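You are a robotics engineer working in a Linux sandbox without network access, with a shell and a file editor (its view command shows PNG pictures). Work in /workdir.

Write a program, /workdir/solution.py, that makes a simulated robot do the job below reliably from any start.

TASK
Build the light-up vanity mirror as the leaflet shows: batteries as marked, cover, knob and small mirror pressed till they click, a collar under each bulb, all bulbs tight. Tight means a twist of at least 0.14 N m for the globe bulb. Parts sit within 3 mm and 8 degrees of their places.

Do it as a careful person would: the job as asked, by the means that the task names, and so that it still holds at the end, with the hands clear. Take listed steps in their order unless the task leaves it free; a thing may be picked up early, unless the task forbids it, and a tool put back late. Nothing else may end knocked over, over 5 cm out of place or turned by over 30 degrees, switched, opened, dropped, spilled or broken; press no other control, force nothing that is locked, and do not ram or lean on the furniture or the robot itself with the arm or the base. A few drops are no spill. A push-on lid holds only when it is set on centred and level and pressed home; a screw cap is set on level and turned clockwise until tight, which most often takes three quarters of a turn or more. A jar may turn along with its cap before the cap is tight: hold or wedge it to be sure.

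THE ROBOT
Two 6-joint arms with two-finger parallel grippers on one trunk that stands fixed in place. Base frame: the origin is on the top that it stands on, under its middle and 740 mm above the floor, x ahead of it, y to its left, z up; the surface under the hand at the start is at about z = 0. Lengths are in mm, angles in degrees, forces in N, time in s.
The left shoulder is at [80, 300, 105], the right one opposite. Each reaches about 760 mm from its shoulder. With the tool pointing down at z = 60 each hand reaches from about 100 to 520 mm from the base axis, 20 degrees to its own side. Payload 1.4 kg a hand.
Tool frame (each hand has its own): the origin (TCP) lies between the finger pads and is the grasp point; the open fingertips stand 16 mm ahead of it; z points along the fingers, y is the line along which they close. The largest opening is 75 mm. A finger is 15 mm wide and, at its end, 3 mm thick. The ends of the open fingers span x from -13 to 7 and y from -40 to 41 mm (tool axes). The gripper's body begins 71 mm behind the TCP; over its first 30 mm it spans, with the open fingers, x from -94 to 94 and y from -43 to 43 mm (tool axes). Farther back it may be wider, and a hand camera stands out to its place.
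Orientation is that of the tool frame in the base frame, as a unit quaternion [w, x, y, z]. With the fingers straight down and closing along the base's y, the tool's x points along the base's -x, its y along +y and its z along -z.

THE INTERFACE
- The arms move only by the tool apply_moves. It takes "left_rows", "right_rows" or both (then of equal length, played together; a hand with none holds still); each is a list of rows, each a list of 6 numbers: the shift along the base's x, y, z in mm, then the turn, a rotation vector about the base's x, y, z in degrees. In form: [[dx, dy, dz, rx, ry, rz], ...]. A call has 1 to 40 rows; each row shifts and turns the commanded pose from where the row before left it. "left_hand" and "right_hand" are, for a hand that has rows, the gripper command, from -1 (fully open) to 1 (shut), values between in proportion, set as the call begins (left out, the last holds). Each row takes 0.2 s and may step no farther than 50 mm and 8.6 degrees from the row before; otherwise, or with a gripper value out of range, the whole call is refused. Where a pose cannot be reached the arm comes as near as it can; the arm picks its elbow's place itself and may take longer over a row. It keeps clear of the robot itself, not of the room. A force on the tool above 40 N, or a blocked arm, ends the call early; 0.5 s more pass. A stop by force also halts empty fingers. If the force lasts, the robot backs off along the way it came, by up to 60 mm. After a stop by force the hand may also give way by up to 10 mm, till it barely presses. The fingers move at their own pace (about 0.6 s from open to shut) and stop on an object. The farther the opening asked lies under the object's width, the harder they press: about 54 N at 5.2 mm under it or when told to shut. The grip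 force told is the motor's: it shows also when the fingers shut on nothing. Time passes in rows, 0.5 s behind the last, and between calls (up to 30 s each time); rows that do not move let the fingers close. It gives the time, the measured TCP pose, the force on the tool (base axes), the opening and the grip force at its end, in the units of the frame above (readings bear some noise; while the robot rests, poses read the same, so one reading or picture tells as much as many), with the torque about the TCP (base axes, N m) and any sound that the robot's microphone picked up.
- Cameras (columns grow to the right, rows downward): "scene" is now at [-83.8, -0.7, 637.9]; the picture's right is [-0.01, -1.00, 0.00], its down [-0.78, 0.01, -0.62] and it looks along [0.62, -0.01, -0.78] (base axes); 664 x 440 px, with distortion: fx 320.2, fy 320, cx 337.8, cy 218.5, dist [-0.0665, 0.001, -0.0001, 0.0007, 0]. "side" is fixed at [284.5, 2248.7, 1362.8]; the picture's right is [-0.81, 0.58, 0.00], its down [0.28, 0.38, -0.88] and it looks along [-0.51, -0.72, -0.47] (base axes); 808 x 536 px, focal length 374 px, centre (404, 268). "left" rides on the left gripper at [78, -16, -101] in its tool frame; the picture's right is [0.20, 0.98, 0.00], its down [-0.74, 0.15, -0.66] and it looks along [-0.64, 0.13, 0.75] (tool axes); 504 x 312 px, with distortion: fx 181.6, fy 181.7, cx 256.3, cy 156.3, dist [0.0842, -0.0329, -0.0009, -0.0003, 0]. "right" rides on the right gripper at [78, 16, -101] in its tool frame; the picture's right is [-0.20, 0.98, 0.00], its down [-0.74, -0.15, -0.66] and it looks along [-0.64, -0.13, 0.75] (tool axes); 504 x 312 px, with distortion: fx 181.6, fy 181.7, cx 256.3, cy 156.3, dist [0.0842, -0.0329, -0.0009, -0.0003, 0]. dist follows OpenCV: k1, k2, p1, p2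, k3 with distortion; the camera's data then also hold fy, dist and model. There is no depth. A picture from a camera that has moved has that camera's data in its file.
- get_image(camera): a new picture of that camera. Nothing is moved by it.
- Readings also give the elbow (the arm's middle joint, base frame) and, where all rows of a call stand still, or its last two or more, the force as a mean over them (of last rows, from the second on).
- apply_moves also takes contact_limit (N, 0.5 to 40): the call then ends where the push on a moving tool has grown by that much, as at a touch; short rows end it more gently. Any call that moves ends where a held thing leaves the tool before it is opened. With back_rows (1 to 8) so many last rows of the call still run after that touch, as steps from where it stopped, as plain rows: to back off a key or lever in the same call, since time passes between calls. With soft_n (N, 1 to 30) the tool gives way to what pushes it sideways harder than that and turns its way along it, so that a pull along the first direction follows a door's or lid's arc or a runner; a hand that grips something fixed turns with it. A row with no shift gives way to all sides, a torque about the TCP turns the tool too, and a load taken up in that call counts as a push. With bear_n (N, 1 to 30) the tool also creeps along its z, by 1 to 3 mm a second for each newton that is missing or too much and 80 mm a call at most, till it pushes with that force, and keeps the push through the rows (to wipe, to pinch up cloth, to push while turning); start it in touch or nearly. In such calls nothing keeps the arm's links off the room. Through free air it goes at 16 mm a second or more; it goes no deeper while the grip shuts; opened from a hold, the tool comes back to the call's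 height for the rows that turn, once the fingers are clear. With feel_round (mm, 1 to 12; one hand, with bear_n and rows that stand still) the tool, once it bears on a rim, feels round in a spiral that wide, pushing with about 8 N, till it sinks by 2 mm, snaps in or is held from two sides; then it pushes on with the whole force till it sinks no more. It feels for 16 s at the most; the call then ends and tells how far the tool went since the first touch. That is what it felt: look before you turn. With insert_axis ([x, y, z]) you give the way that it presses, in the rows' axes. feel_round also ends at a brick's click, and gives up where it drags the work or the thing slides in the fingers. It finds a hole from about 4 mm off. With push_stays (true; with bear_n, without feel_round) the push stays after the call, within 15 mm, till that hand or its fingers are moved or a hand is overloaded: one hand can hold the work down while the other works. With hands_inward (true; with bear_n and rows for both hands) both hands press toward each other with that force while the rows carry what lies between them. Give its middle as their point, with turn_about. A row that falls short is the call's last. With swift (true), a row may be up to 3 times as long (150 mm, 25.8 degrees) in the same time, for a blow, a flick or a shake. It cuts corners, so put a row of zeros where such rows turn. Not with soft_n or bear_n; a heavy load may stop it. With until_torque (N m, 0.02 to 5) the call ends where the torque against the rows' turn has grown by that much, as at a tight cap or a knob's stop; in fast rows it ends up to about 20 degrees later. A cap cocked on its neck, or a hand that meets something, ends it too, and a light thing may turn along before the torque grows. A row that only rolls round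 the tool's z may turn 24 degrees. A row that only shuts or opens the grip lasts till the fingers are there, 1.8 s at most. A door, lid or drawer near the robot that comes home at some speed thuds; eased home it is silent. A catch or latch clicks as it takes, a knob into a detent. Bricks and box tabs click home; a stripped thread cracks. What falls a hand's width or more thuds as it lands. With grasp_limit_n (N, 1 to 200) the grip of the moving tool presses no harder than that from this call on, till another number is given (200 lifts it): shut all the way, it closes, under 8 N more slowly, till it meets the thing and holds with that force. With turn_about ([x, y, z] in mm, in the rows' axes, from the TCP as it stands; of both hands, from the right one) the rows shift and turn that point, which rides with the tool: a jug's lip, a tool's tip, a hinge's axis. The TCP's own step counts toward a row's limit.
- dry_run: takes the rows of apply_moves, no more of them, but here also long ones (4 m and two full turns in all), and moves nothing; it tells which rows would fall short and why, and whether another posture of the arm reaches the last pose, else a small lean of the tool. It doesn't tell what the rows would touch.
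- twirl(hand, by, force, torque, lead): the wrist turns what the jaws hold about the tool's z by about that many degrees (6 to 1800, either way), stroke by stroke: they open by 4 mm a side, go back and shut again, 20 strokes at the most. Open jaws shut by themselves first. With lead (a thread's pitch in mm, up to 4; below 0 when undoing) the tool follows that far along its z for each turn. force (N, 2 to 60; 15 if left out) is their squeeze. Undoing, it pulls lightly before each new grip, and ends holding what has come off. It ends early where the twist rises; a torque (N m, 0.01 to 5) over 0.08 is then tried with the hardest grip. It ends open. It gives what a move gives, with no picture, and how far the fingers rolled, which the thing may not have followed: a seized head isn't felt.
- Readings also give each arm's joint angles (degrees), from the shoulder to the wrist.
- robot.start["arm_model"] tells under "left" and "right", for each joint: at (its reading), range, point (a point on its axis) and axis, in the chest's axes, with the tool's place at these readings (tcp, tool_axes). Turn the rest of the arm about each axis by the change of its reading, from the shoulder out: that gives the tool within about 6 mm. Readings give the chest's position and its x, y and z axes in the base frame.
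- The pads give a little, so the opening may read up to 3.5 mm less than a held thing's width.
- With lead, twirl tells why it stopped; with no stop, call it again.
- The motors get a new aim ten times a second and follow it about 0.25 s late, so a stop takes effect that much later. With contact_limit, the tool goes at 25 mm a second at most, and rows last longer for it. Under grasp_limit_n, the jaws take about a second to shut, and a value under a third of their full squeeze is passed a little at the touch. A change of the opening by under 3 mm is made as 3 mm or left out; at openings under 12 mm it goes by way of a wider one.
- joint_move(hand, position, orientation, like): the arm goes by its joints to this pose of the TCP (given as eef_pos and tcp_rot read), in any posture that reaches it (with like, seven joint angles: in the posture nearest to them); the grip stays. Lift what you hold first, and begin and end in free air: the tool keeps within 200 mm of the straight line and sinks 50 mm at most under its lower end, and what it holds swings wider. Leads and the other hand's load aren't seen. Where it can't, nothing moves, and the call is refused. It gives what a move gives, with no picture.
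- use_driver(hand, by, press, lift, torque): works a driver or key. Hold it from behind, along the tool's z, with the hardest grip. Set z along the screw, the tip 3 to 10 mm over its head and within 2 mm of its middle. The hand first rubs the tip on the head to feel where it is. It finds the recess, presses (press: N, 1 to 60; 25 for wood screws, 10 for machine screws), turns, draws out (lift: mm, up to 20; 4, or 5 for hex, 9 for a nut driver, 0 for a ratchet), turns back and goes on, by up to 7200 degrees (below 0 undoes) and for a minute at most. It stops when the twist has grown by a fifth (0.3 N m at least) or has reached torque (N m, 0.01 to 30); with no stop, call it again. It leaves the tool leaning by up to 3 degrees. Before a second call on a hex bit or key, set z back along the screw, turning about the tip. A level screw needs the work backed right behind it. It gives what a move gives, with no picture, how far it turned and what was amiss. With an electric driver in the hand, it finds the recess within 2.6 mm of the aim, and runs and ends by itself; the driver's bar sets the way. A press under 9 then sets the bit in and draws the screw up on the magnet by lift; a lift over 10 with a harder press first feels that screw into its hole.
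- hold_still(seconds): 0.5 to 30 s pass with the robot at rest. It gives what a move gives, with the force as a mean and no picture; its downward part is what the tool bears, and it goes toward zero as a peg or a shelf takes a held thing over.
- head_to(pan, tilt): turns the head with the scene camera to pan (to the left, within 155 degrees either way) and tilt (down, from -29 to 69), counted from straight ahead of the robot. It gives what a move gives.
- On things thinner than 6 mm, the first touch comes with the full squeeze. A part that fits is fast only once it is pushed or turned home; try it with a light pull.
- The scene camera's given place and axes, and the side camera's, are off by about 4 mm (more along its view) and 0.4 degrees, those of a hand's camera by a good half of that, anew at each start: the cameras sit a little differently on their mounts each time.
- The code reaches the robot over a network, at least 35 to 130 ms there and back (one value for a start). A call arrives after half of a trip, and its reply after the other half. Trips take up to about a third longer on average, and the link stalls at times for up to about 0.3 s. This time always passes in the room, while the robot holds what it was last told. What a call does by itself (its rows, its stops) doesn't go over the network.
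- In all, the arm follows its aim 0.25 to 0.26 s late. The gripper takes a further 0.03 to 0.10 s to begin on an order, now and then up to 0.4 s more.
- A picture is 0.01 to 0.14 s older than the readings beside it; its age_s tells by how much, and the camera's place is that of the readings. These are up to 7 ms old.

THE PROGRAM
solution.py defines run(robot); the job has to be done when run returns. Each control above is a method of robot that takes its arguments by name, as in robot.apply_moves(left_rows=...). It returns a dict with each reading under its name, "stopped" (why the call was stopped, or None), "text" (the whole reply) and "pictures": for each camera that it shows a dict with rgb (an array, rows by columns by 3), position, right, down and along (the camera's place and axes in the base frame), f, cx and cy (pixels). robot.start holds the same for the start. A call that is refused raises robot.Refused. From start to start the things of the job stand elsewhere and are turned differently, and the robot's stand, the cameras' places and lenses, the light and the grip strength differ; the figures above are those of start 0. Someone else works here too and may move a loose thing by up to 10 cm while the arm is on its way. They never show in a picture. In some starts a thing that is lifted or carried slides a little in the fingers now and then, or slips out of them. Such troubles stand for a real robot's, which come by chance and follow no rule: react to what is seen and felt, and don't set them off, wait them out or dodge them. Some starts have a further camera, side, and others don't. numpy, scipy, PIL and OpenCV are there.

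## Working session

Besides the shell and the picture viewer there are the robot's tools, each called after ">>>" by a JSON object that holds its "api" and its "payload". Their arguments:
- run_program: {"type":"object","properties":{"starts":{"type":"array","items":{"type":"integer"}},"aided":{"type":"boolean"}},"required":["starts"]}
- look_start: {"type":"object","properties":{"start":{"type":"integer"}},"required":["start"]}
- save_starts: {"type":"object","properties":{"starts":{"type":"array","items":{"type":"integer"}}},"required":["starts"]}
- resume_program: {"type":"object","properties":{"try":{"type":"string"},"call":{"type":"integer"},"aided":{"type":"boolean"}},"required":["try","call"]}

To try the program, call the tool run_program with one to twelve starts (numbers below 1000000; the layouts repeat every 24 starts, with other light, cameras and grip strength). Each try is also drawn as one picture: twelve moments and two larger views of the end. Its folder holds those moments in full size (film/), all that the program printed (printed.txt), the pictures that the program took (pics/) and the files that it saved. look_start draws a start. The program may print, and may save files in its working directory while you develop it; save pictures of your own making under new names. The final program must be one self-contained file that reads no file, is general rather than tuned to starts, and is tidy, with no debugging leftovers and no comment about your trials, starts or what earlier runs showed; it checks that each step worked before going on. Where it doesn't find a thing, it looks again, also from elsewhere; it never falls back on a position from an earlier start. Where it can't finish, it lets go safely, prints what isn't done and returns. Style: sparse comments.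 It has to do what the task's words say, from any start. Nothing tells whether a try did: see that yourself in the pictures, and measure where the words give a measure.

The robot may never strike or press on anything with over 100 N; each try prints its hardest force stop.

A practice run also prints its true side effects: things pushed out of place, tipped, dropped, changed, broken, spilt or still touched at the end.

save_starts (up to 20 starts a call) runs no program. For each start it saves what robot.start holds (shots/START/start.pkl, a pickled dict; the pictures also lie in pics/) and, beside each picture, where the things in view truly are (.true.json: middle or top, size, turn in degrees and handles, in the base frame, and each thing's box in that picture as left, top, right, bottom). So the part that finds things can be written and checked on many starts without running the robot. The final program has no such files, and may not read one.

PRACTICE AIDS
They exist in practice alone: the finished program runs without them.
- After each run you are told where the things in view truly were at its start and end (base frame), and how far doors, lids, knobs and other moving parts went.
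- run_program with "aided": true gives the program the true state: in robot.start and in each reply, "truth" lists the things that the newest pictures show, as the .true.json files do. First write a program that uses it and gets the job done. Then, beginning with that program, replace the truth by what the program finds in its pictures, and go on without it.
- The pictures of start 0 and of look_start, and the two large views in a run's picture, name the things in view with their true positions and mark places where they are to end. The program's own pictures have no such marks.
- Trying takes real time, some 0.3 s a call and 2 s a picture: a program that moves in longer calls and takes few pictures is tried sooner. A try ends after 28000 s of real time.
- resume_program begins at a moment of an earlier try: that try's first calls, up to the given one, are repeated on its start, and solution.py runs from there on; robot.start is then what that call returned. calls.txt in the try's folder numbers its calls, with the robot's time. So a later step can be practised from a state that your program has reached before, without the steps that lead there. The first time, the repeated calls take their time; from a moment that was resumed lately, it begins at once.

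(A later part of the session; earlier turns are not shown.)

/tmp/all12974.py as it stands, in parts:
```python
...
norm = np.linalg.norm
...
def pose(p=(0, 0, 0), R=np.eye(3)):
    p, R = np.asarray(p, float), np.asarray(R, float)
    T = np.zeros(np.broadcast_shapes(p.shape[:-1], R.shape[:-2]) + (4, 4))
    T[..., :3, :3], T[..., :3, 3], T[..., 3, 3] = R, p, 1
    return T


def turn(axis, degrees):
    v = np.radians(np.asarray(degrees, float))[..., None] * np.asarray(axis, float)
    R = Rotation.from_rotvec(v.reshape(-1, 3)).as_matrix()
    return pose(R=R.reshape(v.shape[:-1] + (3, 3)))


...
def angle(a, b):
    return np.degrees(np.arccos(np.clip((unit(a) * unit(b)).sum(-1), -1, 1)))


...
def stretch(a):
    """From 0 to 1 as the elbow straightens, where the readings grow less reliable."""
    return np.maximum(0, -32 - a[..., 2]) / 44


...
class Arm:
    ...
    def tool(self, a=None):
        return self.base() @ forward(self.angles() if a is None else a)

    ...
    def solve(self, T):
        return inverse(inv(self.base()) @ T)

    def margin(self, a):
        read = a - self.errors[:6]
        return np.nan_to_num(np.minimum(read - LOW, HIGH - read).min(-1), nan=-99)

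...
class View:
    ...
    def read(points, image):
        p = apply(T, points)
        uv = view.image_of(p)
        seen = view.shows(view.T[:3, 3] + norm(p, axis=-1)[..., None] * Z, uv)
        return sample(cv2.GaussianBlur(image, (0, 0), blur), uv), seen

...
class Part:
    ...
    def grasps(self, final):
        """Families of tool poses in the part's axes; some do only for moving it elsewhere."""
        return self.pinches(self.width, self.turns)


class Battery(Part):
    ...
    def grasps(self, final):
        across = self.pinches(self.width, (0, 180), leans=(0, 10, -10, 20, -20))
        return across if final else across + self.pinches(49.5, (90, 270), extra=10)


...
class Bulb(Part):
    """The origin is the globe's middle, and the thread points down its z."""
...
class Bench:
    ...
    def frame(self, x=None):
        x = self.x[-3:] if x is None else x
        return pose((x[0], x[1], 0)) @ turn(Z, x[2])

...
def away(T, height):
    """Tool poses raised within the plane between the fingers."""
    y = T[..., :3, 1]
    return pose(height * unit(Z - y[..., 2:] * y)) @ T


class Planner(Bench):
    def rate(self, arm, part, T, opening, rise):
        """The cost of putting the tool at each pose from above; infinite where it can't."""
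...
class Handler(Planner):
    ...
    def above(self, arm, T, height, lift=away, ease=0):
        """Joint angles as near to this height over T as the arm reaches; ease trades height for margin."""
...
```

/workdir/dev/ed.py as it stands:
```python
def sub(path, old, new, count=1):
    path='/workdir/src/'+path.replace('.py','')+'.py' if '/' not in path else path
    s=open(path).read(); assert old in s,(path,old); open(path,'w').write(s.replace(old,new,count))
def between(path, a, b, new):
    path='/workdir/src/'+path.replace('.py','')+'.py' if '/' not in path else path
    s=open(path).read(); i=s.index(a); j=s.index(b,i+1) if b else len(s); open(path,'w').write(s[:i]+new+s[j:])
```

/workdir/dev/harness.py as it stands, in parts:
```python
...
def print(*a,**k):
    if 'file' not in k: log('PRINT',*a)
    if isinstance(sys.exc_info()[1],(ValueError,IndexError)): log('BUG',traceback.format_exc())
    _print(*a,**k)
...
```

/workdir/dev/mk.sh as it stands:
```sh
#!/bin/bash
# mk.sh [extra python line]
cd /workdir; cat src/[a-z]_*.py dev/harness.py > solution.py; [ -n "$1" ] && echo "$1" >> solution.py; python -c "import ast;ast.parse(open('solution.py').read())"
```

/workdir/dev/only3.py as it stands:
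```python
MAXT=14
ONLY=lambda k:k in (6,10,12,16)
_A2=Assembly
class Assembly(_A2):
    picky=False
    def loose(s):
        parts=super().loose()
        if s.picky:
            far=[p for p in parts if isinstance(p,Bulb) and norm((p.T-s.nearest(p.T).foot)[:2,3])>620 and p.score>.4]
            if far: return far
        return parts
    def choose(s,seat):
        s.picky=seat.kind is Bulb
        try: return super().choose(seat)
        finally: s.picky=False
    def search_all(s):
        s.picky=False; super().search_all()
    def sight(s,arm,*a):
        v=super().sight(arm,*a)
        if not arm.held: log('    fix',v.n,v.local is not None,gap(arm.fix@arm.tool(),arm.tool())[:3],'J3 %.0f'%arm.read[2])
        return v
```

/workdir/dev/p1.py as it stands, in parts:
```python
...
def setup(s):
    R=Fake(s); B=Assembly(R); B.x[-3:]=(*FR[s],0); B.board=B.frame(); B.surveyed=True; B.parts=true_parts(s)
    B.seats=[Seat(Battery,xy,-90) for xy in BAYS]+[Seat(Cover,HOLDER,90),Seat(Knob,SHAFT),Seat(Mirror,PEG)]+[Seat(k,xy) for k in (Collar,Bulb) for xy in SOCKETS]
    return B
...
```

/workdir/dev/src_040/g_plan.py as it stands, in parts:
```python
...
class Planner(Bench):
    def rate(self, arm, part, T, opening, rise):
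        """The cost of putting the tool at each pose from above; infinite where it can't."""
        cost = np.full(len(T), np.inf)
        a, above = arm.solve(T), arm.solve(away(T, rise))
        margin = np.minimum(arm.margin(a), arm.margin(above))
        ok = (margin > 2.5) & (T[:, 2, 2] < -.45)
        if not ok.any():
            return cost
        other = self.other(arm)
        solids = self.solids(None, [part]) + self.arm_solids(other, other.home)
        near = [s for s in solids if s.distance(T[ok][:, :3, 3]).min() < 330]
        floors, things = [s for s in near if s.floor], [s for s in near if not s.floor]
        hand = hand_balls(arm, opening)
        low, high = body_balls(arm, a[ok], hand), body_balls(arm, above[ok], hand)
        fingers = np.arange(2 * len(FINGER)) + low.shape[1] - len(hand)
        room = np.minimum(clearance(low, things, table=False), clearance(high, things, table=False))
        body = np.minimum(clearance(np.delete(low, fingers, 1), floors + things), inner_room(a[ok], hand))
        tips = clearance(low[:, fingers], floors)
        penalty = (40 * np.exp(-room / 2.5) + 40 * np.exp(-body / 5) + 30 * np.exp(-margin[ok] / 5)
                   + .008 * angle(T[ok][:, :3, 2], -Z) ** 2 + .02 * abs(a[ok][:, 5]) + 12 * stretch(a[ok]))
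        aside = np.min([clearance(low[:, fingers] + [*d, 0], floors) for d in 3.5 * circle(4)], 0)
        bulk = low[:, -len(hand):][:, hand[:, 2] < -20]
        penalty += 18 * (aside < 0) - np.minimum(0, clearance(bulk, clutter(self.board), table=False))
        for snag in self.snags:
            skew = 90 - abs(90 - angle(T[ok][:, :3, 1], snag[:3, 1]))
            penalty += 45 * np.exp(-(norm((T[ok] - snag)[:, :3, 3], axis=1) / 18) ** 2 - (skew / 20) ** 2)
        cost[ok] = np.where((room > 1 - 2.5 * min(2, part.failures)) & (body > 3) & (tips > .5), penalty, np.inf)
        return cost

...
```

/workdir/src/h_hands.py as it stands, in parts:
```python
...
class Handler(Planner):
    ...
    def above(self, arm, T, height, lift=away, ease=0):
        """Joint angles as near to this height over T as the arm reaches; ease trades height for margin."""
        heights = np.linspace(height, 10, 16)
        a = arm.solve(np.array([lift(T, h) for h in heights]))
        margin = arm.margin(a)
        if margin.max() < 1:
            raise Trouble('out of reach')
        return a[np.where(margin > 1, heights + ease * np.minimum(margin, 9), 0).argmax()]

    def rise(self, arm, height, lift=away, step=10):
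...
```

```bash
cd /workdir; cat dev/p6.py; sed -n 1,200p src/e_parts.py; grep -n "vagueness" -A6 src/d_sight.py | head -40; ls runs/044_start95 | head -30
```

```text
exec(open('dev/p1.py').read().split("if __name__")[0])
# far bulbs
for (x,y,yaw),nb in itertools.product(eval(sys.argv[1]),(16,)):
    B=setup(23); F=B.frame(); B.parts=[]
    for seat in B.seats[3:nb]:
        p=seat.kind(F@seat.T); p.place=seat.T; p.fast=True; B.parts.append(p)
    p=Bulb(pose((x,y,24.4))@turn(Z,yaw)@turn(Y,73.5)@pose(13*Z)); B.parts.append(p); B.drag=lambda part:(_ for _ in ()).throw(Trouble('drag'))
    txt='%d,%d,%d fitted %d globe %s r %.0f '%(x,y,yaw,nb-12,p.T[:3,3].round(),norm((p.T-B.arms[0].foot)[:2,3]))
    p.failures=1; t0=time.time()
    for fam in p.grasps(False):
        T=p.T@fam.T; arm=B.arms[0]; m=np.minimum(arm.margin(arm.solve(T)),arm.margin(arm.solve(away(T,30))))
        c=B.rate(arm,p,T,fam.spread,30); txt+='[%d m%d d%d ok%d]'%(len(T),(m>2.5).sum(),((m>2.5)&(T[:,2,2]<-.45)).sum(),np.isfinite(c).sum())
    for k in range(3):
        try: plan,final=B.choose(B.seats[nb]); txt+='%s%s%.0f[%.0f]t%.0f'%(':' if final else '~',plan.arm.name[0].upper(),plan.cost,plan.grasp.spread,angle((p.T@plan.grasp.T)[:3,2],-Z)); break
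        except Trouble as t: txt+='!'
    print(txt,"%.0fs"%(time.time()-t0),flush=True)


# ------------------------------------------------------------------- parts

DOWN = pose(R=np.diag([-1, 1, -1]))


Grasp = collections.namedtuple('Grasp', 'T cost width spread')


def combinations(*ranges):
    return np.array(list(itertools.product(*ranges)), float).T


def ring_of(radius, ball, count):
    return np.c_[radius * circle(count), np.full(count, ball)]


def spots(xs, ys, z):
    return combinations(xs, ys, [z]).T


class Part:
    """T is the pose in the room, or in the tool while held; place is the pose on the frame once fitted.

    seat, lodge and rim are the heights of its middle when home, set in loosely, and first touching.
    """
    turns = np.arange(0, 360, 15)
    tilts = np.array([0, 10, -10, 20, -20, 30, -30, 38, -38, 45, -45])
    grip, count, rings, yaws, wobble, stem, span = 45, 1, (), (0,), 5, 0, 0
    clicks, slack, tips, twins = True, (1, 1), 2.8, turn(Z, range(0, 360, 2))

    def __init__(self, T):
        self.T, self.holder, self.place, self.score, self.failures = T, None, None, 1, 0
        self.turned, self.fast = 0, False

    def sitting(self):
        """The pose on the frame as far as it has been pressed or turned home."""
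        return raised(self.place, (self.lodge - self.seat) * max(0, 1 - self.turned / THREAD - self.fast))

    def solids(self, T=None):
        T = self.T if T is None else T
        return [Solid(T @ s.T, s.half, s.pad, profile=s.profile) for s in self.shape]

    def outline(self, T, eye):
        solids, rows = self.solids(T), []
        for solid in solids:
            p, tangents, outward = solid.outline(eye)
            ray = p + unit(eye - p) * np.arange(-12, 46, 4)[:, None, None]
            clear = np.all([(s.distance(ray) > -.5).all(0) for s in solids if s is not solid] + [p[:, 0] < np.inf], 0)
            rows.append((p[clear], tangents[clear], outward[clear]))
        out, axis = circle(24) @ solids[0].T[:3, :3].T, solids[0].T[:3, 2]
        for radius, height in self.rings:
            p = T[:3, 3] + radius * out + height * axis
            ray = p + unit(eye - p) * np.arange(3, 40, 4)[:, None, None]
            clear = np.all([(s.distance(ray) > .6).all(0) for s in solids], 0)
            rows.append((p[clear], np.cross(out, axis)[clear], unit(out + axis * np.sign(height))[clear]))
        return tuple(map(np.vstack, zip(*rows)))

    def spheres(self, tool):
        return carried(tool @ self.T if self.holder else self.T, self.balls)

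    def overlaps(self, other):
        return clearance(self.spheres(None), other.solids(), False) < -5

    def alike(self):
        """The turns that leave the part looking the same."""
        return turn(Z, self.turns)

    def rests(self):
        """The ways to lie on a level spot."""
        return pose(self.half * Z) @ turn(Z, [yaw for yaw in self.yaws if yaw % 30 == 0])

    def pinches(self, width, spins, places=(0,), leans=(0,), extra=0):
        spin, tilt, place, lean = combinations(spins, self.tilts, places, leans)
        height = self.tips - self.half + 6 * np.cos(np.radians(tilt)) + 5 * abs(np.sin(np.radians(tilt)))
        G = (pose(np.outer(place, X)) @ turn(X, lean) @ turn(Z, spin) @ pose(np.outer(height, Z))
             @ turn(Y, tilt) @ DOWN @ pose((-2, 0, -10)))
        cost = extra + .012 * tilt ** 2 + .03 * lean ** 2 + .4 * abs(place)
        return [Grasp(G, cost, width, min(75, width + 20)), Grasp(G, cost + 7, width, width + 11)]

    def grasps(self, final):
        """Families of tool poses in the part's axes; some do only for moving it elsewhere."""
        return self.pinches(self.width, self.turns)


class Battery(Part):
    """Lies along x, with the plus end ahead."""
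    name, width, half, seat, lodge, rim = 'battery', 14, 7, 37, 41, 49
    count, yaws, span, slack, tips, twins = 3, range(0, 360, 15), 24, (.8, 2), 5, turn(X, range(-40, 41, 2))
    shape, rings = [lathed((7, -24.6), (7, 23.8), T=turn(Y, 90))], [(7, -24.6), (7, 11), (7, 23.8)]
    balls = beads((-19, 0, 0), (19, 0, 0), 7, 6)
    marks = [('blue', .7, spots((-21, -13, -3, 7.5), (-1, 1), 6)), ('gold', .3, spots((14.5, 21), (-1, 1), 6)),
             ('blue', -.5, spots((-18, -6, 6, 20), (-13, 13), 0)), ('blue', -.3, spots((-29, 14.5), (0,), 6))]

    def alike(self):
        return turn(X, [0, 10, -10, 20, -20, 30, -30])

    def grasps(self, final):
        across = self.pinches(self.width, (0, 180), leans=(0, 10, -10, 20, -20))
        return across if final else across + self.pinches(49.5, (90, 270), extra=10)


class Cover(Part):
    name, width, half, seat, lodge, rim = 'cover', 30, 10, 40, 43, 53
    turns, slack, tips, twins = np.array([0, 180]), (.8, 1.4), 6, turn(Z, [0, 180])
    yaws, span, shape = range(0, 180, 5), 97, [Solid(pose(), (97.3, 13.8, 9), 1)]
    balls = np.vstack([beads((-89, y, 0), (89, y, 0), 10, 14) for y in (5, -5)])
    marks = [('pink', 1, spots(np.linspace(-92, 92, 9), (-8, 8), 8)),
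             ('pink', -.8, spots(np.linspace(-80, 80, 5), (-29, 29), 2)), ('pink', -.2, spots((-110, 110), (0,), 2))]

    def grasps(self, final):
        """The camera should see the end on its own side, which tells the place along the cover best."""
        families = self.pinches(self.width, self.turns, (0, 15, -15, 34, -34, 60, -60, 85, -85))
        ends = apply(inv(families[0].T), [(98, 0, 10), (-98, 0, 10)])[..., 0].max(1)
        return [family._replace(cost=family.cost + final * (22 * (ends > 68) - 12)) for family in families]


class Knob(Part):
    name, width, half, seat, lodge, rim = 'knob', 26, 8, 39, 41, 48
    shape, balls = [lathed((12.4, -8), (12.4, 8))], ring_of(5, 8, 6)
    marks = [('gold', 1, np.vstack([8 * circle(8), 3 * circle(3)]) + 4 * Z), ('gold', -.9, 22 * circle(12))]


class Mirror(Part):
    name, width, half, seat, lodge, rim = 'small mirror', 56, 7, 40, 42, 49
    shape, balls, rings = [lathed((28, -7), (28, 5.8), (24.5, 7))], ring_of(21, 7, 14), [(24.5, 7)]
    marks = [('pink', 1.3, 26.8 * circle(20) + 5 * Z), ('pink', -1, 15 * circle(8) + 7 * Z),
             ('pink', -.7, 38 * circle(12))]


class Collar(Part):
    name, width, half, seat, lodge, rim = 'collar', 44, 9, 39, 39, 59
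    count, clicks, balls = 6, False, ring_of(13, 9, 10)
    shape, rings = [lathed((20.8, -9), (21.8, -4), (21.8, 2), (18.7, 9))], [(11.4, 9), (18.7, 9)]
    marks = [('gold', 1, 17.5 * circle(14) + 7 * Z), ('gold', -.6, 32 * circle(12))]


class Bulb(Part):
    """The origin is the globe's middle, and the thread points down its z."""
    name, width, half, seat, lodge, rim = 'bulb', 40, 20, 78, 86, 93.5
    count, clicks, wobble, stem = 6, False, 2.5, 43
    shape = [Solid(pose(), (0, 0, 0), 20), lathed((12.2, -28), (13.2, -27), (13.2, -14)),
             lathed((2.5, -45.5), (6.5, -41.5), (6.5, -28))]
    balls = np.array([[0, 0, 0, 20], [0, 0, -20, 12], [0, 0, -33, 7], [0, 0, -39, 7.]])
    marks = [('white', 1, np.vstack([9 * circle(6), [(0, 0, 9), (0, 0, -9), (0, 0, -22)]]))]

    def grasps(self, final):
        def family(tilts, skews, station, depth, cost, width, spread):
            spin, tilt, skew = combinations(self.turns, tilts, skews)
            G = (pose(-station * Z) @ turn(Z, spin) @ turn(Y, tilt) @ DOWN @ turn(Z, skew)
                 @ pose((depth / 6 - 2.5, 0, depth - 16)))
            return Grasp(G, cost + .1 * abs(skew) + final * np.clip(.7 * (tilt + 25), 0, 30), width, spread)

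        if final:
            tilts = range(-60, 61, 5)
            return [family(tilts, [0], 0, 12, 0, 40, 60), family(tilts, [0], 0, 7, 7, 40, 50)]
        tilts = [sign * t for t in (0, 30, 47, 60, 74, 88, 102, 116, 130) for sign in (1, -1)]
        usual = [family(tilts, [0], 0, 12, 0, 40, 60), family(tilts[4:12], (0, 25, -25), 0, 5.5, 7, 40, 49),
                 family((74, 88, 102), [0], 36, 4, 12, 12.8, 24), family((74, -104, -116), [0], 25, 3, 12, 25.5, 35)]
        if not self.failures:
            return usual
        # Far off only a few slants reach, but the globe can be pinched from any side that spares the neck.
        spin, pitch, roll = combinations(range(0, 360, 10), range(29, 60, 3), range(-120, 121, 15))
        G = pose(R=self.T[:3, :3].T) @ turn(Z, spin) @ turn(Y, -pitch) @ DOWN @ turn(Z, roll) @ pose((-1.6, 0, -10.5))
        finger = FINGER + [0, 20, 0, 0]
        spare = clearance(carried(G, np.vstack([finger, finger * [1, -1, 1, 1]])), self.shape[1:], False)
        return usual + [Grasp(G[spare > -2], 16 - 3 * np.minimum(spare[spare > -2], 2), 40, 51)]

    def rests(self):
        return pose(self.half * Z) @ turn(Z, np.arange(0, 360, 30)) @ turn(Y, 73.5)
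24:    def vagueness(self):
25-        return stretch(self.state[0]) * (self.local is None)
26-
27-    def project(self, points, T=None):
28-        T = self.T if T is None else T
29-        return self.image_of((points - T[:3, 3]) @ T[:3, :3])
30-
124.state
149.state
362.state
92.state
calls.txt
film
film.png
hover.pkl
log.pkl
log.txt
pics
printed.txt
solution.py
start.pkl
```

```bash
cd /workdir; cat src/a_geom.py src/c_room.py
```

```text
import collections
import contextlib
import copy
import itertools

import cv2
import numpy as np
from scipy.spatial.transform import Rotation

X, Y, Z = np.eye(3)
norm = np.linalg.norm


# ---------------------------------------------------------------- geometry

def unit(v):
    return v / np.maximum(norm(v, axis=-1, keepdims=True), 1e-9)


def pose(p=(0, 0, 0), R=np.eye(3)):
    p, R = np.asarray(p, float), np.asarray(R, float)
    T = np.zeros(np.broadcast_shapes(p.shape[:-1], R.shape[:-2]) + (4, 4))
    T[..., :3, :3], T[..., :3, 3], T[..., 3, 3] = R, p, 1
    return T


def turn(axis, degrees):
    v = np.radians(np.asarray(degrees, float))[..., None] * np.asarray(axis, float)
    R = Rotation.from_rotvec(v.reshape(-1, 3)).as_matrix()
    return pose(R=R.reshape(v.shape[:-1] + (3, 3)))


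def inv(T):
    R = np.swapaxes(T[..., :3, :3], -1, -2)
    return pose(-np.einsum('...ij,...j->...i', R, T[..., :3, 3]), R)


def apply(T, points):
    return np.asarray(points, float) @ np.swapaxes(T[..., :3, :3], -1, -2) + T[..., None, :3, 3]


def gap(A, B):
    """Shift and turn (base axes) that take pose B to pose A."""
    spin = Rotation.from_matrix(A[:3, :3] @ B[:3, :3].T).as_rotvec(degrees=True)
    return np.r_[A[:3, 3] - B[:3, 3], spin]


def moved(T, step):
    return pose(T[:3, 3] + step[..., :3], turn(step[..., 3:], 1)[..., :3, :3] @ T[:3, :3])


def raised(T, height):
    return pose(np.multiply.outer(height, Z)) @ T


def angle(a, b):
    return np.degrees(np.arccos(np.clip((unit(a) * unit(b)).sum(-1), -1, 1)))


def heading(v):
    return np.degrees(np.arctan2(v[..., 1], v[..., 0]))


def circle(count):
    a = np.arange(count) * 2 * np.pi / count
    return np.c_[np.cos(a), np.sin(a), 0 * a]


def along(p, axis):
    """A pose at p whose z is the given axis."""
    z = unit(np.asarray(axis, float))
    y = unit(np.cross(z, X if abs(z[2]) > .9 else Z))
    return pose(p, np.c_[np.cross(y, z), y, z])


# -------------------------------------------------------------- kinematics

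CHAIN = [((0, 0, 0), Z), ((20, 0, 105), Y), ((0, 0, 264), Y), ((245, 0, 60), Y),
         ((74, 0, 0), Z), ((0, 0, 0), X)]
AXES = np.array([axis for _, axis in CHAIN])
FLANGE = pose((166.3, 0, -44), [[0, 0, 1], [0, 1, 0], [-1, 0, 0]])
LOW = np.array([-145, -88, -70, -88, -88, -118.])
HIGH = np.array([145, 118, 85, 88, 88, 118.])
MASSES = [(1, 1.47, (0, 0, 132)), (2, .98, (122, 0, 30)), (3, .47, (37, 0, 0)),
          (4, .4, (40, 0, 0)), (5, .75, (71, 0, -4))]


def links(a):
    """Frames of the six joints and of the tool, in the arm's own base."""
    a = np.asarray(a, float)
    T, frames = np.eye(4), []
    for i, (offset, axis) in enumerate(CHAIN):
        T = T @ pose(offset) @ turn(axis, a[..., i])
        frames.append(T)
    return np.stack(frames + [T @ FLANGE], -3)


def forward(a):
    return links(a)[..., 6, :, :]


def inverse(T):
    """Joint angles for tool poses; NaN where the arm is too short."""
    T = T @ inv(FLANGE)
    w = T[..., :3, 3]
    a1 = heading(w)
    M = (turn(Z, -a1) @ T)[..., :3, :3]
    pitch = np.arctan2(-M[..., 2, 0], M[..., 0, 0]) % (2 * np.pi)
    pitch = np.where(pitch > 1.25 * np.pi, pitch - 2 * np.pi, pitch)
    a5 = np.arcsin(np.clip(M[..., 1, 0], -1, 1))
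    a6 = np.arctan2(-M[..., 1, 2], M[..., 1, 1])
    r = np.hypot(w[..., 0], w[..., 1]) - 20 - 74 * np.cos(pitch)
    h = w[..., 2] - 105 + 74 * np.sin(pitch)
    upper, fore = 264, np.hypot(245, 60)
    c = (r * r + h * h - upper ** 2 - fore ** 2) / (2 * upper * fore)
    bend = np.arccos(np.where(abs(c) <= 1, c, np.nan))
    a2 = np.arctan2(r, h) - np.arctan2(fore * np.sin(bend), upper + fore * np.cos(bend))
    a3 = bend - np.arctan2(245, 60)
    return np.stack([a1, *np.degrees([a2, a3, pitch - a2 - a3, a5, a6])], -1)


def jacobian(a):
    """Tool shift (mm) and turn (degrees) for a degree of each joint."""
    F = links(a)
    axes = np.einsum('kij,kj->ki', F[:6, :3, :3], AXES)
    return np.vstack([np.radians(np.cross(axes, F[6, :3, 3] - F[:6, :3, 3])).T, axes.T])


def weight_torque(a):
    F = links(a)
    axes = np.einsum('kij,kj->ki', F[:6, :3, :3], AXES)
    torque = np.zeros(6)
    for link, mass, centre in MASSES:
        lever = apply(F[link], [centre]) - F[:link + 1, :3, 3]
        torque[:link + 1] += mass * 9.81e-3 * (np.cross(lever, -Z) * axes[:link + 1]).sum(1)
    return torque


# ------------------------------------------------------- shapes and clearance

class Solid:
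    """A box, or with two sizes an upright cylinder, rounded outward by pad."""

    def __init__(self, T, half, pad=0, floor=False, profile=None):
        self.T, self.half, self.pad, self.floor = T, np.array(half, float), pad, floor
        self.reach, self.profile = norm(self.half) + pad, profile

    def distance(self, points):
        p = (points - self.T[:3, 3]) @ self.T[:3, :3]
        if len(self.half) == 2:
            p = np.stack([np.hypot(p[..., 0], p[..., 1]), p[..., 2]], -1)
        q = abs(p) - self.half
        return norm(np.maximum(q, 0), axis=-1) + np.minimum(q.max(-1), 0) - self.pad

    def outline(self, eye):
        """Points, tangents and outward normals of the silhouette seen from eye."""
        e = (eye - self.T[:3, 3]) @ self.T[:3, :3]
        if not self.half.any():
            out, k = circle(36) @ along(e, e)[:3, :3].T, self.pad / norm(e)
            rows = [(self.pad * (k * unit(e) + np.sqrt(1 - k * k) * out), np.cross(out, unit(e)), out)]
        elif len(self.half) == 2:
            rows, out = [], circle(int(self.half[0] + 14))
            corners = np.vstack([self.profile[0] * [0, 1], self.profile, self.profile[-1] * [0, 1]])
            normals = unit(np.diff(corners, axis=0)[:, ::-1] * [1, -1])
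            for (r, z), (r2, z2), n, m in zip(corners[1:], corners[2:], normals, normals[1:]):
                sight = np.c_[out @ e - r, np.full(len(out), e[2] - z)]
                o = out[((sight @ n > 0) != (sight @ m > 0)) & (r > 3)]
                rows.append((r * o + z * Z, np.cross(o, Z), unit((n + m)[0] * o + (n + m)[1] * Z)))
                lean = m[0] * r - m[1] * (e[2] - z)
                for s in (1, -1) if abs(lean) < m[0] * norm(e[:2]) else ():
                    o = turn(Z, heading(e) + s * np.degrees(np.arccos(lean / m[0] / norm(e[:2]))))[:3, 0]
                    run, count = (r2 - r) * o + (z2 - z) * Z, int(abs(z2 - z) / 3) + 1
                    p = r * o + z * Z + np.outer((np.arange(count) + .5) / count, run)
                    rows.append((p, 0 * p + unit(run), 0 * p + m[0] * o + m[1] * Z))
        else:
            rows = []
            for (i, j, k), s, t in itertools.product(((0, 1, 2), (1, 2, 0), (2, 0, 1)), (1, -1), (1, -1)):
                if (s * e[j] > self.half[j]) != (t * e[k] > self.half[k]):
                    out, run = s * np.eye(3)[j] + t * np.eye(3)[k], np.eye(3)[i]
                    p = out * self.half + np.linspace(-run, run, int(self.half[i] / 4) + 4) * (self.half[i] - 2)
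                    n = unit(np.cross(run, e - out * self.half))
                    n *= np.sign(n @ out)
                    rows.append((p + self.pad * n, 0 * p + run, 0 * p + n))
        p, tangents, outward = map(np.vstack, zip(*rows))
        return apply(self.T, p), tangents @ self.T[:3, :3].T, outward @ self.T[:3, :3].T


def lathed(*profile, T=np.eye(4)):
    """A round solid from its radii and heights, bottom first."""
    profile = np.array(profile, float)
    middle = (profile[0, 1] + profile[-1, 1]) / 2
    return Solid(T @ pose(middle * Z), (profile[:, 0].max(), profile[-1, 1] - middle), profile=profile - [0, middle])


def beads(a, b, radius, count):
    return np.c_[np.linspace(a, b, count), np.full(count, radius)]


def finger_balls():
    rows = []
    for z, thick, count in ((14, 2, 3), (9, 2.6, 4), (2, 3.6, 5), (-7, 5.5, 6), (-17, 9, 6),
                            (-29, 14, 5), (-43, 20, 4), (-58, 24, 5)):
        r, back = max(2, thick / 2), np.interp(z, [-55, -40, 16], [-94, -58, -3])
        rows.append(beads((7 - r, thick / 2, z), (back + r, thick / 2, z), r, count))
    return np.vstack(rows)


FINGER = finger_balls()
PALM = np.vstack([beads((-78, y, -80), (-8, y, -80), 17, 3) for y in (-26, 0, 26)]
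                 + [beads((-44, 0, -115), (-44, 0, -165), 32, 2)])


def hand_balls(arm, opening):
    side = FINGER + [0, opening / 2, 0, 0]
    lens = arm.given_mount[:3, 3] - 20 * arm.given_mount[:3, 2]
    return np.vstack([side, side * [1, -1, 1, 1], PALM, np.r_[lens, 19]])


def carried(T, balls):
    centres = apply(T, balls[:, :3])
    return np.concatenate([centres, np.broadcast_to(balls[:, 3:], centres.shape[:-1] + (1,))], -1)


LINK_BALLS = [(1, beads((0, 0, 150), (0, 0, 264), 44, 3)), (2, beads((30, 0, 55), (245, 0, 60), 40, 5)),
              (3, beads((20, 0, 0), (74, 0, 65), 40, 2))]


def body_balls(arm, a, hand):
    F = arm.base() @ links(a)
    return np.concatenate([carried(F[..., i, :, :], b) for i, b in LINK_BALLS + [(6, hand)]], -2)


def inner_room(a, hand):
    """How much nearer the hand may come to the arm's own upper link."""
    F = links(a)
    p = apply(inv(F[..., 1, :, :]) @ F[..., 6, :, :], hand[:, :3])
    p[..., 2] -= np.clip(p[..., 2], 0, 264)
    return (norm(p, axis=-1) - hand[:, 3]).min(-1) - 48


def clearance(balls, solids, table=True):
    """The least distance, for each set of balls, from the table and the solids."""
    centres, radii = balls[..., :3], balls[..., 3]
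    least = np.minimum(centres[..., 2] - radii, 45) if table else np.full(radii.shape, 45.)
    for solid in solids:
        near = ((centres - solid.T[:3, 3]) ** 2).sum(-1) < (solid.reach + radii + least) ** 2
        least[near] = np.minimum(least[near], solid.distance(centres[near]) - radii[near])
    return least.min(-1)


# ------------------------------------------------- the kit, in the frame's axes

BOARD_TOP, FRAME_TOP, SOCKET_TOP = 8, 30, 50
SOCKETS = [(x, y) for x in (97, 26, -45) for y in (138, -138)]
RACK_HOLES = [(x, y) for x in (-95, -10, 75) for y in (240, -240)]
BAYS = [(-100, y) for y in (-28, 32, 92)]
PEG, SHAFT, HOLDER = (-22, -62), (-100, -115), (-100, 32)
THREAD, TIGHT = 1080, .14


def frame_solids(frame):
    return ([Solid(frame @ pose((0, 0, 19)), (131, 170, 11), floor=True),
             Solid(frame @ pose((26.4, 0, 30)), (94, 108, 2.3), floor=True),
             Solid(frame @ pose((*PEG, 36)), (5, 6)), Solid(frame @ pose((*SHAFT, 35)), (3, 5))]
            + [Solid(frame @ pose((-100, y, 35)), (10.5, 12, 6)) for y in (-58, 2, 62, 122)]
            + [Solid(frame @ pose((*xy, 40)), (12, 10)) for xy in SOCKETS])


def board_solids(board):
    leaflet = board @ pose((248, 0, 140)) @ turn(Y, 36.1)
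    return ([Solid(board @ pose((105, 0, 4)), (250, 440, 4), floor=True),
             Solid(leaflet @ pose((60, 0, 0)), (61, 211, 165)),
             Solid(board @ pose((880, 0, 0)), (500, 2000, 2000))]
            + [Solid(board @ pose((-10, y, 18.5)), (111, 18, 10.5)) for y in (240, -240)])


def clutter(board):
    """Room for whatever else may lie on the table beside the mat."""
    return [Solid(board @ pose((105, y, 0)), (300, 200, 65)) for y in (690, -690)]


def support(board, frame, points):
    """The height of what a thing at these points would rest on."""
    b, f = abs(apply(inv(board @ pose((105, 0, 0))), points)), abs(apply(inv(frame), points))
    height = np.where((b[..., 0] < 250) & (b[..., 1] < 440), BOARD_TOP, 0.)
    return np.where((f[..., 0] < 131) & (f[..., 1] < 170), FRAME_TOP, height)
```

```bash
cd /workdir; cat dev/p1.py | head -40; cat > dev/p7.py <<'E'
exec(open('dev/p1.py').read().split("if __name__")[0])
for (x,y,yaw) in eval(sys.argv[1]):
    B=setup(23); F=B.frame(); B.parts=[]
    for seat in B.seats[3:16]:
        p=seat.kind(F@seat.T); p.place=seat.T; p.fast=True; B.parts.append(p)
    p=Bulb(pose((x,y,24.4))@turn(Z,yaw)@turn(Y,73.5)@pose(13*Z)); B.parts.append(p)
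    print(x,y,yaw,'globe',p.T[:3,3].round(),'r %.0f'%norm((p.T-B.arms[0].foot)[:2,3]))
    p.failures=1; arm=B.arms[0]
    for k,fam in enumerate(p.grasps(False)):
        T=p.T@fam.T; c=fam.cost+B.rate(arm,p,T,fam.spread,30); a=arm.solve(T); b=arm.solve(away(T,30))
        ok=np.flatnonzero(np.isfinite(c))
        for i in list(ok[np.argsort(c[ok])][:3])+list(ok[np.argsort(-a[ok,2])][:4]):
            print('  fam',k,'cost %.0f tilt %.0f  ytilt %.0f J3 %.0f hover %.0f'%(c[i],angle(T[i,:3,2],-Z),abs(90-angle(T[i,:3,1],Z)),a[i,2],b[i,2]),a[i].round())
E
python dev/p7.py "[(380,905,-16),(472,789,-131)]"
```

```text
# planner dry test on the true poses of all layouts
exec(open('dev/lib.py').read())
import json
def true_parts(s):
    T={}
    for f in glob.glob(f'shots/{s}/pics/*.true.json'):
        for t in json.load(open(f))['things']:
            if t['name'] in NAMES: T[(t['name'],tuple(t['centre']))]=t
    out=[]
    for t in T.values():
        k=globals()[NAMES[t['name']]]
        if k is Bulb: out.append(k(pose(t['centre'])@turn(Z,t['yaw'])@turn(Y,t['tilt'])@pose(13*Z)))
        else: out.append(k(pose(t['centre'])@turn(Z,t['yaw'])))
    return out
def setup(s):
    R=Fake(s); B=Assembly(R); B.x[-3:]=(*FR[s],0); B.board=B.frame(); B.surveyed=True; B.parts=true_parts(s)
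    B.seats=[Seat(Battery,xy,-90) for xy in BAYS]+[Seat(Cover,HOLDER,90),Seat(Knob,SHAFT),Seat(Mirror,PEG)]+[Seat(k,xy) for k in (Collar,Bulb) for xy in SOCKETS]
    return B
if __name__=='__main__':
  for s in eval(sys.argv[1]):
    B=setup(s); t0=time.time(); line=[]
    for seat in B.seats:
        if not [p for p in B.loose() if isinstance(p,seat.kind)]: continue
        txt=seat.kind.__name__[:3]
        for k in range(4):
            try: plan,final=B.choose(seat)
            except Trouble: txt+='!'; continue
            p=plan.part; txt+='%s%s%.0f[%.0f](%.0f,%.0f)'%(':' if final else '~',plan.arm.name[0].upper(),plan.cost,plan.grasp.spread,angle((p.T@plan.grasp.T)[:3,2],-Z),angle((plan.goal@plan.grasp.T)[:3,2],-Z))
            p.T=plan.goal
            if final:
                p.place=inv(B.frame())@p.T
                if seat.kind is Bulb:
                    m,G=max((B.sweep_plan(a,p) for a in B.arms),key=lambda o:o[0]); txt+='s%s'%('X' if G is None else '%d/%.0f'%(5*len(G)-5,angle(G[0][:3,2],-Z)))
                break
        else: txt+='FAIL'+str([p.T[:2,3].round() for p in B.loose() if isinstance(p,seat.kind)])
        if not final or '~' in txt or '!' in txt or plan.cost>33: line.append(txt)
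        if 'FAIL' in txt: B.parts=[p for p in B.parts if p.place is not None or not isinstance(p,seat.kind)]
    print(s,'%.0fs'%(time.time()-t0),' '.join(line),flush=True)
380 905 -16 globe [392. 902.  28.] r 687
  fam 4 cost 50 tilt 53  ytilt 24 J3 -52 hover -51 [ 63.  66. -52.  26. -18.  45.]
  fam 4 cost 54 tilt 53  ytilt 24 J3 -48 hover -49 [ 61.  64. -48.  22.  -8.  37.]
  fam 4 cost 57 tilt 50  ytilt 23 J3 -62 hover -64 [ 61.  70. -62.  32.  -8.  37.]
  fam 4 cost 54 tilt 53  ytilt 24 J3 -48 hover -49 [ 61.  64. -48.  22.  -8.  37.]
  fam 4 cost 50 tilt 53  ytilt 24 J3 -52 hover -51 [ 63.  66. -52.  26. -18.  45.]
  fam 4 cost 57 tilt 50  ytilt 23 J3 -62 hover -64 [ 61.  70. -62.  32.  -8.  37.]
  fam 4 cost 70 tilt 53  ytilt 24 J3 -67 hover -61 [ 65.  73. -67.  37. -27.  53.]
472 789 -131 globe [464. 780.  28.] r 627
  fam 4 cost 27 tilt 41  ytilt 28 J3 -38 hover -38 [ 53.  56. -38.  31.  -2. -42.]
  fam 4 cost 28 tilt 41  ytilt 19 J3 -40 hover -43 [ 50.  56. -40.  33.   7. -37.]
  fam 4 cost 28 tilt 44  ytilt 29 J3 -30 hover -30 [ 53.  52. -30.  24.  -2. -42.]
  fam 4 cost 56 tilt 53  ytilt 24 J3 -14 hover -15 [ 50.  46. -14.   6.   8. -36.]
  fam 4 cost 40 tilt 50  ytilt 23 J3 -19 hover -20 [ 50.  48. -19.  12.   8. -36.]
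  fam 4 cost 32 tilt 47  ytilt 21 J3 -25 hover -27 [ 50.  50. -25.  19.   8. -36.]
  fam 4 cost 111 tilt 47  ytilt 21 J3 -25 hover -27 [ 49.  50. -25.  19.  -6.  37.]
```

```bash
cd /workdir; python - <<'E'
exec(open('/workdir/dev/ed.py').read())
sub('g_plan',"""                   + .008 * angle(T[ok][:, :3, 2], -Z) ** 2 + .02 * abs(a[ok][:, 5]) + 12 * stretch(a[ok]))
""","""                   + .008 * angle(T[ok][:, :3, 2], -Z) ** 2 + .02 * abs(a[ok][:, 5])
                   + 12 * stretch(a[ok]) + 200 * np.maximum(0, stretch(a[ok]) - .4) ** 2)
""")
sub('h_hands',"""        return a[np.where(margin > 1, heights + ease * np.minimum(margin, 9), 0).argmax()]
""","""        merit = heights + ease * (np.minimum(margin, 9) - 60 * np.maximum(.45, stretch(a)))
        return a[np.where(margin > 1, merit, -np.inf).argmax()]
""")
sub('h_hands','''ease trades height for margin."""''','''ease trades height for a bent arm."""''')
E
grep -n "ease" src/*.py
cat >> dev/p7.py <<'E'
        if k==4:
            for i in ok[np.argsort(c[ok])][:3]:
                a=B.above(arm,T[i],85,ease=3); print('   above',a.round(),(arm.tool(a)-T[i])[:3,3].round(), arm.solve(np.array([away(T[i],h) for h in (0,20,40,60,85)]))[:,2].round())
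E
python dev/p7.py "[(380,905,-16),(472,789,-131)]"
```

```text
src/h_hands.py:15:    def above(self, arm, T, height, lift=away, ease=0):
src/h_hands.py:16:        """Joint angles as near to this height over T as the arm reaches; ease trades height for a bent arm."""
src/h_hands.py:22:        merit = heights + ease * (np.minimum(margin, 9) - 60 * np.maximum(.45, stretch(a)))
src/h_hands.py:118:        self.travel(arm, self.above(arm, part.T @ grasp.T, 85, ease=3))
380 905 -16 globe [392. 902.  28.] r 687
  fam 4 cost 50 tilt 53  ytilt 24 J3 -52 hover -51 [ 63.  66. -52.  26. -18.  45.]
  fam 4 cost 54 tilt 53  ytilt 24 J3 -48 hover -49 [ 61.  64. -48.  22.  -8.  37.]
  fam 4 cost 72 tilt 50  ytilt 23 J3 -62 hover -64 [ 61.  70. -62.  32.  -8.  37.]
  fam 4 cost 54 tilt 53  ytilt 24 J3 -48 hover -49 [ 61.  64. -48.  22.  -8.  37.]
  fam 4 cost 50 tilt 53  ytilt 24 J3 -52 hover -51 [ 63.  66. -52.  26. -18.  45.]
  fam 4 cost 72 tilt 50  ytilt 23 J3 -62 hover -64 [ 61.  70. -62.  32.  -8.  37.]
  fam 4 cost 102 tilt 53  ytilt 24 J3 -67 hover -61 [ 65.  73. -67.  37. -27.  53.]
   above [ 60.  57. -53.  35. -16.  43.] [ 12. -32.  78.] [-52. -51. -51. -51. -53.]
   above [ 58.  59. -55.  34.  -6.  35.] [ 17. -29.  78.] [-48. -48. -49. -51. -55.]
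   above [ 60.  68. -64.  37.  -7.  37.] [  6. -10.  28.] [-62. -63. -66. -75.  nan]
472 789 -131 globe [464. 780.  28.] r 627
  fam 4 cost 27 tilt 41  ytilt 28 J3 -38 hover -38 [ 53.  56. -38.  31.  -2. -42.]
  fam 4 cost 28 tilt 41  ytilt 19 J3 -40 hover -43 [ 50.  56. -40.  33.   7. -37.]
  fam 4 cost 28 tilt 44  ytilt 29 J3 -30 hover -30 [ 53.  52. -30.  24.  -2. -42.]
  fam 4 cost 56 tilt 53  ytilt 24 J3 -14 hover -15 [ 50.  46. -14.   6.   8. -36.]
  fam 4 cost 40 tilt 50  ytilt 23 J3 -19 hover -20 [ 50.  48. -19.  12.   8. -36.]
  fam 4 cost 32 tilt 47  ytilt 21 J3 -25 hover -27 [ 50.  50. -25.  19.   8. -36.]
  fam 4 cost 111 tilt 47  ytilt 21 J3 -25 hover -27 [ 49.  50. -25.  19.  -6.  37.]
   above [ 57.  49. -42.  43.  -4. -40.] [-39.   2.  75.] [-38. -38. -38. -40. -42.]
   above [ 53.  53. -53.  49.   5. -35.] [-28.   3.  80.] [-40. -42. -44. -47. -53.]
   above [ 57.  45. -33.  35.  -4. -39.] [-42.   3.  74.] [-30. -30. -30. -31. -33.]
```

```bash
cd /workdir; dev/mk.sh "$(cat dev/only3.py)"
```

```text
(no output)
```

>>> {"api": "run_program", "payload": {"starts": [95,47], "aided": true}}

```text
start 95: the program ran to its end; ended at 915 s after 390 calls; force stops 0; side effects: none; picture: runs/045_start95/film.png
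truly, at the start (base frame, mm): bulb collar middle [461.0, 849.0, 17.0], turned -84.0 degrees; bulb collar middle [493.0, 253.0, 17.0], turned -11.0 degrees; globe bulb middle [132.0, 876.0, 17.0], turned -73.0 degrees; globe bulb middle [472.0, 788.0, 25.0], turned 50.0 degrees; globe bulb middle [492.0, 193.0, 25.0], turned 89.0 degrees; globe bulb middle [425.0, 170.0, 25.0], turned -166.0 degrees; globe bulb middle [408.0, 252.0, 25.0], turned 73.0 degrees; battery cover middle [250.0, 926.0, 18.0], turned -89.0 degrees; magnifying mirror middle [424.0, 88.0, 15.0], turned -70.0 degrees; pink pyjama shorts middle [326.0, -84.0, 34.0], its own corners (two of the hem, then the upper outer ends) [[336.0, -38.0, 1.0], [207.0, -47.0, 1.0], [208.0, -151.0, 5.0], [356.0, -177.0, 2.0]], the middle of its top edge [250.0, -104.0, 1.0], 18% lying open; craft board middle [400.0, 520.0, 15.0], turned -90.0 degrees; leaflet middle [544.0, 520.0, 141.0], turned -90.0 degrees; mirror frame middle [295.0, 520.0, 29.0], turned -90.0 degrees
truly, at the end (base frame, mm): bulb collar middle [58.0, 744.0, 9.0], turned -106.0 degrees; bulb collar middle [461.0, 849.0, 17.0], turned -84.0 degrees; bulb collar middle [316.0, 835.0, 17.0], turned -179.0 degrees; bulb collar middle [249.0, 657.0, 39.0], turned 152.0 degrees; bulb collar middle [391.0, 657.0, 39.0], turned -123.0 degrees; globe bulb middle [132.0, 876.0, 17.0], turned -73.0 degrees; globe bulb middle [380.0, 905.0, 25.0], turned 165.0 degrees; globe bulb middle [472.0, 788.0, 25.0], turned 50.0 degrees; globe bulb middle [392.0, 658.0, 65.0], turned -82.0 degrees; globe bulb middle [250.0, 658.0, 65.0], turned -84.0 degrees; battery cover middle [250.0, 926.0, 18.0], turned -89.0 degrees; mirror frame middle [295.0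, 520.0, 29.0], turned -90.0 degrees; craft board middle [400.0, 520.0, 15.0], turned -90.0 degrees; leaflet middle [544.0, 520.0, 141.0], turned -90.0 degrees; pink pyjama shorts middle [326.0, -84.0, 34.0], its own corners (two of the hem, then the upper outer ends) [[336.0, -38.0, 1.0], [207.0, -47.0, 1.0], [208.0, -151.0, 5.0], [356.0, -177.0, 2.0]], the middle of its top edge [250.0, -104.0, 1.0], 18% lying open
trying again: the mirror frame is not to be seen
trying again: the bulb lies otherwise
trying again: the bulb lies otherwise
trying again: the bulb lies otherwise
trying again: the bulb lies otherwise
the mirror is built

start 47: the program ran to its end; ended at 399 s after 197 calls; force stops 0; side effects: vm bulb1 is still touched; picture: runs/045_start47/film.png
truly, at the start (base frame, mm): bulb collar middle [58.0, 744.0, 9.0], turned -106.0 degrees; bulb collar middle [461.0, 849.0, 17.0], turned -84.0 degrees; bulb collar middle [316.0, 835.0, 17.0], turned -179.0 degrees; bulb collar middle [170.0, 193.0, 17.0], turned 175.0 degrees; bulb collar middle [285.0, 202.0, 17.0], turned -90.0 degrees; bulb collar middle [493.0, 253.0, 17.0], turned -11.0 degrees; globe bulb middle [132.0, 876.0, 17.0], turned -73.0 degrees; globe bulb middle [380.0, 905.0, 25.0], turned 165.0 degrees; globe bulb middle [472.0, 788.0, 25.0], turned 50.0 degrees; globe bulb middle [492.0, 193.0, 25.0], turned 89.0 degrees; globe bulb middle [425.0, 170.0, 25.0], turned -166.0 degrees; globe bulb middle [408.0, 252.0, 25.0], turned 73.0 degrees; battery middle [320.0, 127.0, 15.0], turned 84.0 degrees; battery middle [253.0, 86.0, 15.0], turned 84.0 degrees; battery middle [337.0, 60.0, 11.0], turned 117.0 degrees; battery cover middle [250.0, 926.0, 18.0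], turned -89.0 degrees
truly, at the end (base frame, mm): bulb collar middle [58.0, 744.0, 9.0], turned -106.0 degrees; bulb collar middle [461.0, 849.0, 17.0], turned -84.0 degrees; bulb collar middle [316.0, 835.0, 17.0], turned -179.0 degrees; bulb collar middle [392.0, 657.0, 39.0], turned -123.0 degrees; bulb collar middle [493.0, 253.0, 17.0], turned -11.0 degrees; globe bulb middle [132.0, 876.0, 17.0], turned -73.0 degrees; globe bulb middle [379.0, 902.0, 24.0], turned -157.0 degrees; globe bulb middle [472.0, 788.0, 25.0], turned 50.0 degrees; globe bulb middle [492.0, 193.0, 25.0], turned 89.0 degrees; globe bulb middle [425.0, 170.0, 25.0], turned -166.0 degrees; globe bulb middle [408.0, 252.0, 25.0], turned 73.0 degrees; battery middle [320.0, 127.0, 15.0], turned 84.0 degrees; battery middle [253.0, 86.0, 15.0], turned 84.0 degrees; battery middle [337.0, 60.0, 11.0], turned 117.0 degrees; battery cover middle [250.0, 926.0, 18.0], turned -89.0 degrees; dimmer knob middle [168.0, 34.0, 8.0], turned 171.0 degrees
trying again: out of reach
trying again: out of reach
trying again: out of reach
trying again: out of reach
trying again: out of reach
trying again: out of reach
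trying again: out of reach
trying again: out of reach
trying again: out of reach
trying again: out of reach
trying again: out of reach
trying again: out of reach
trying again: out of reach
trying again: out of reach
trying again: out of reach
job.fill(seat)
    ~~~~~~~~^^^^^^
  File "solution.py", line 2262, in fill
    super().fill(seat)
    ~~~~~~~~~~~~^^^^^^
  File "solution.py", line 2087, in fill
    self.recover()
    ~~~~~~~~~~~~^^
  File "solution.py", line 2244, in recover
    if TROUBLES>MAXT: raise RuntimeError('too many troubles')
                      ^^^^^^^^^^^^^^^^^^^^^^^^^^^^^^^^^^^^^^^
RuntimeError: too many troubles
```

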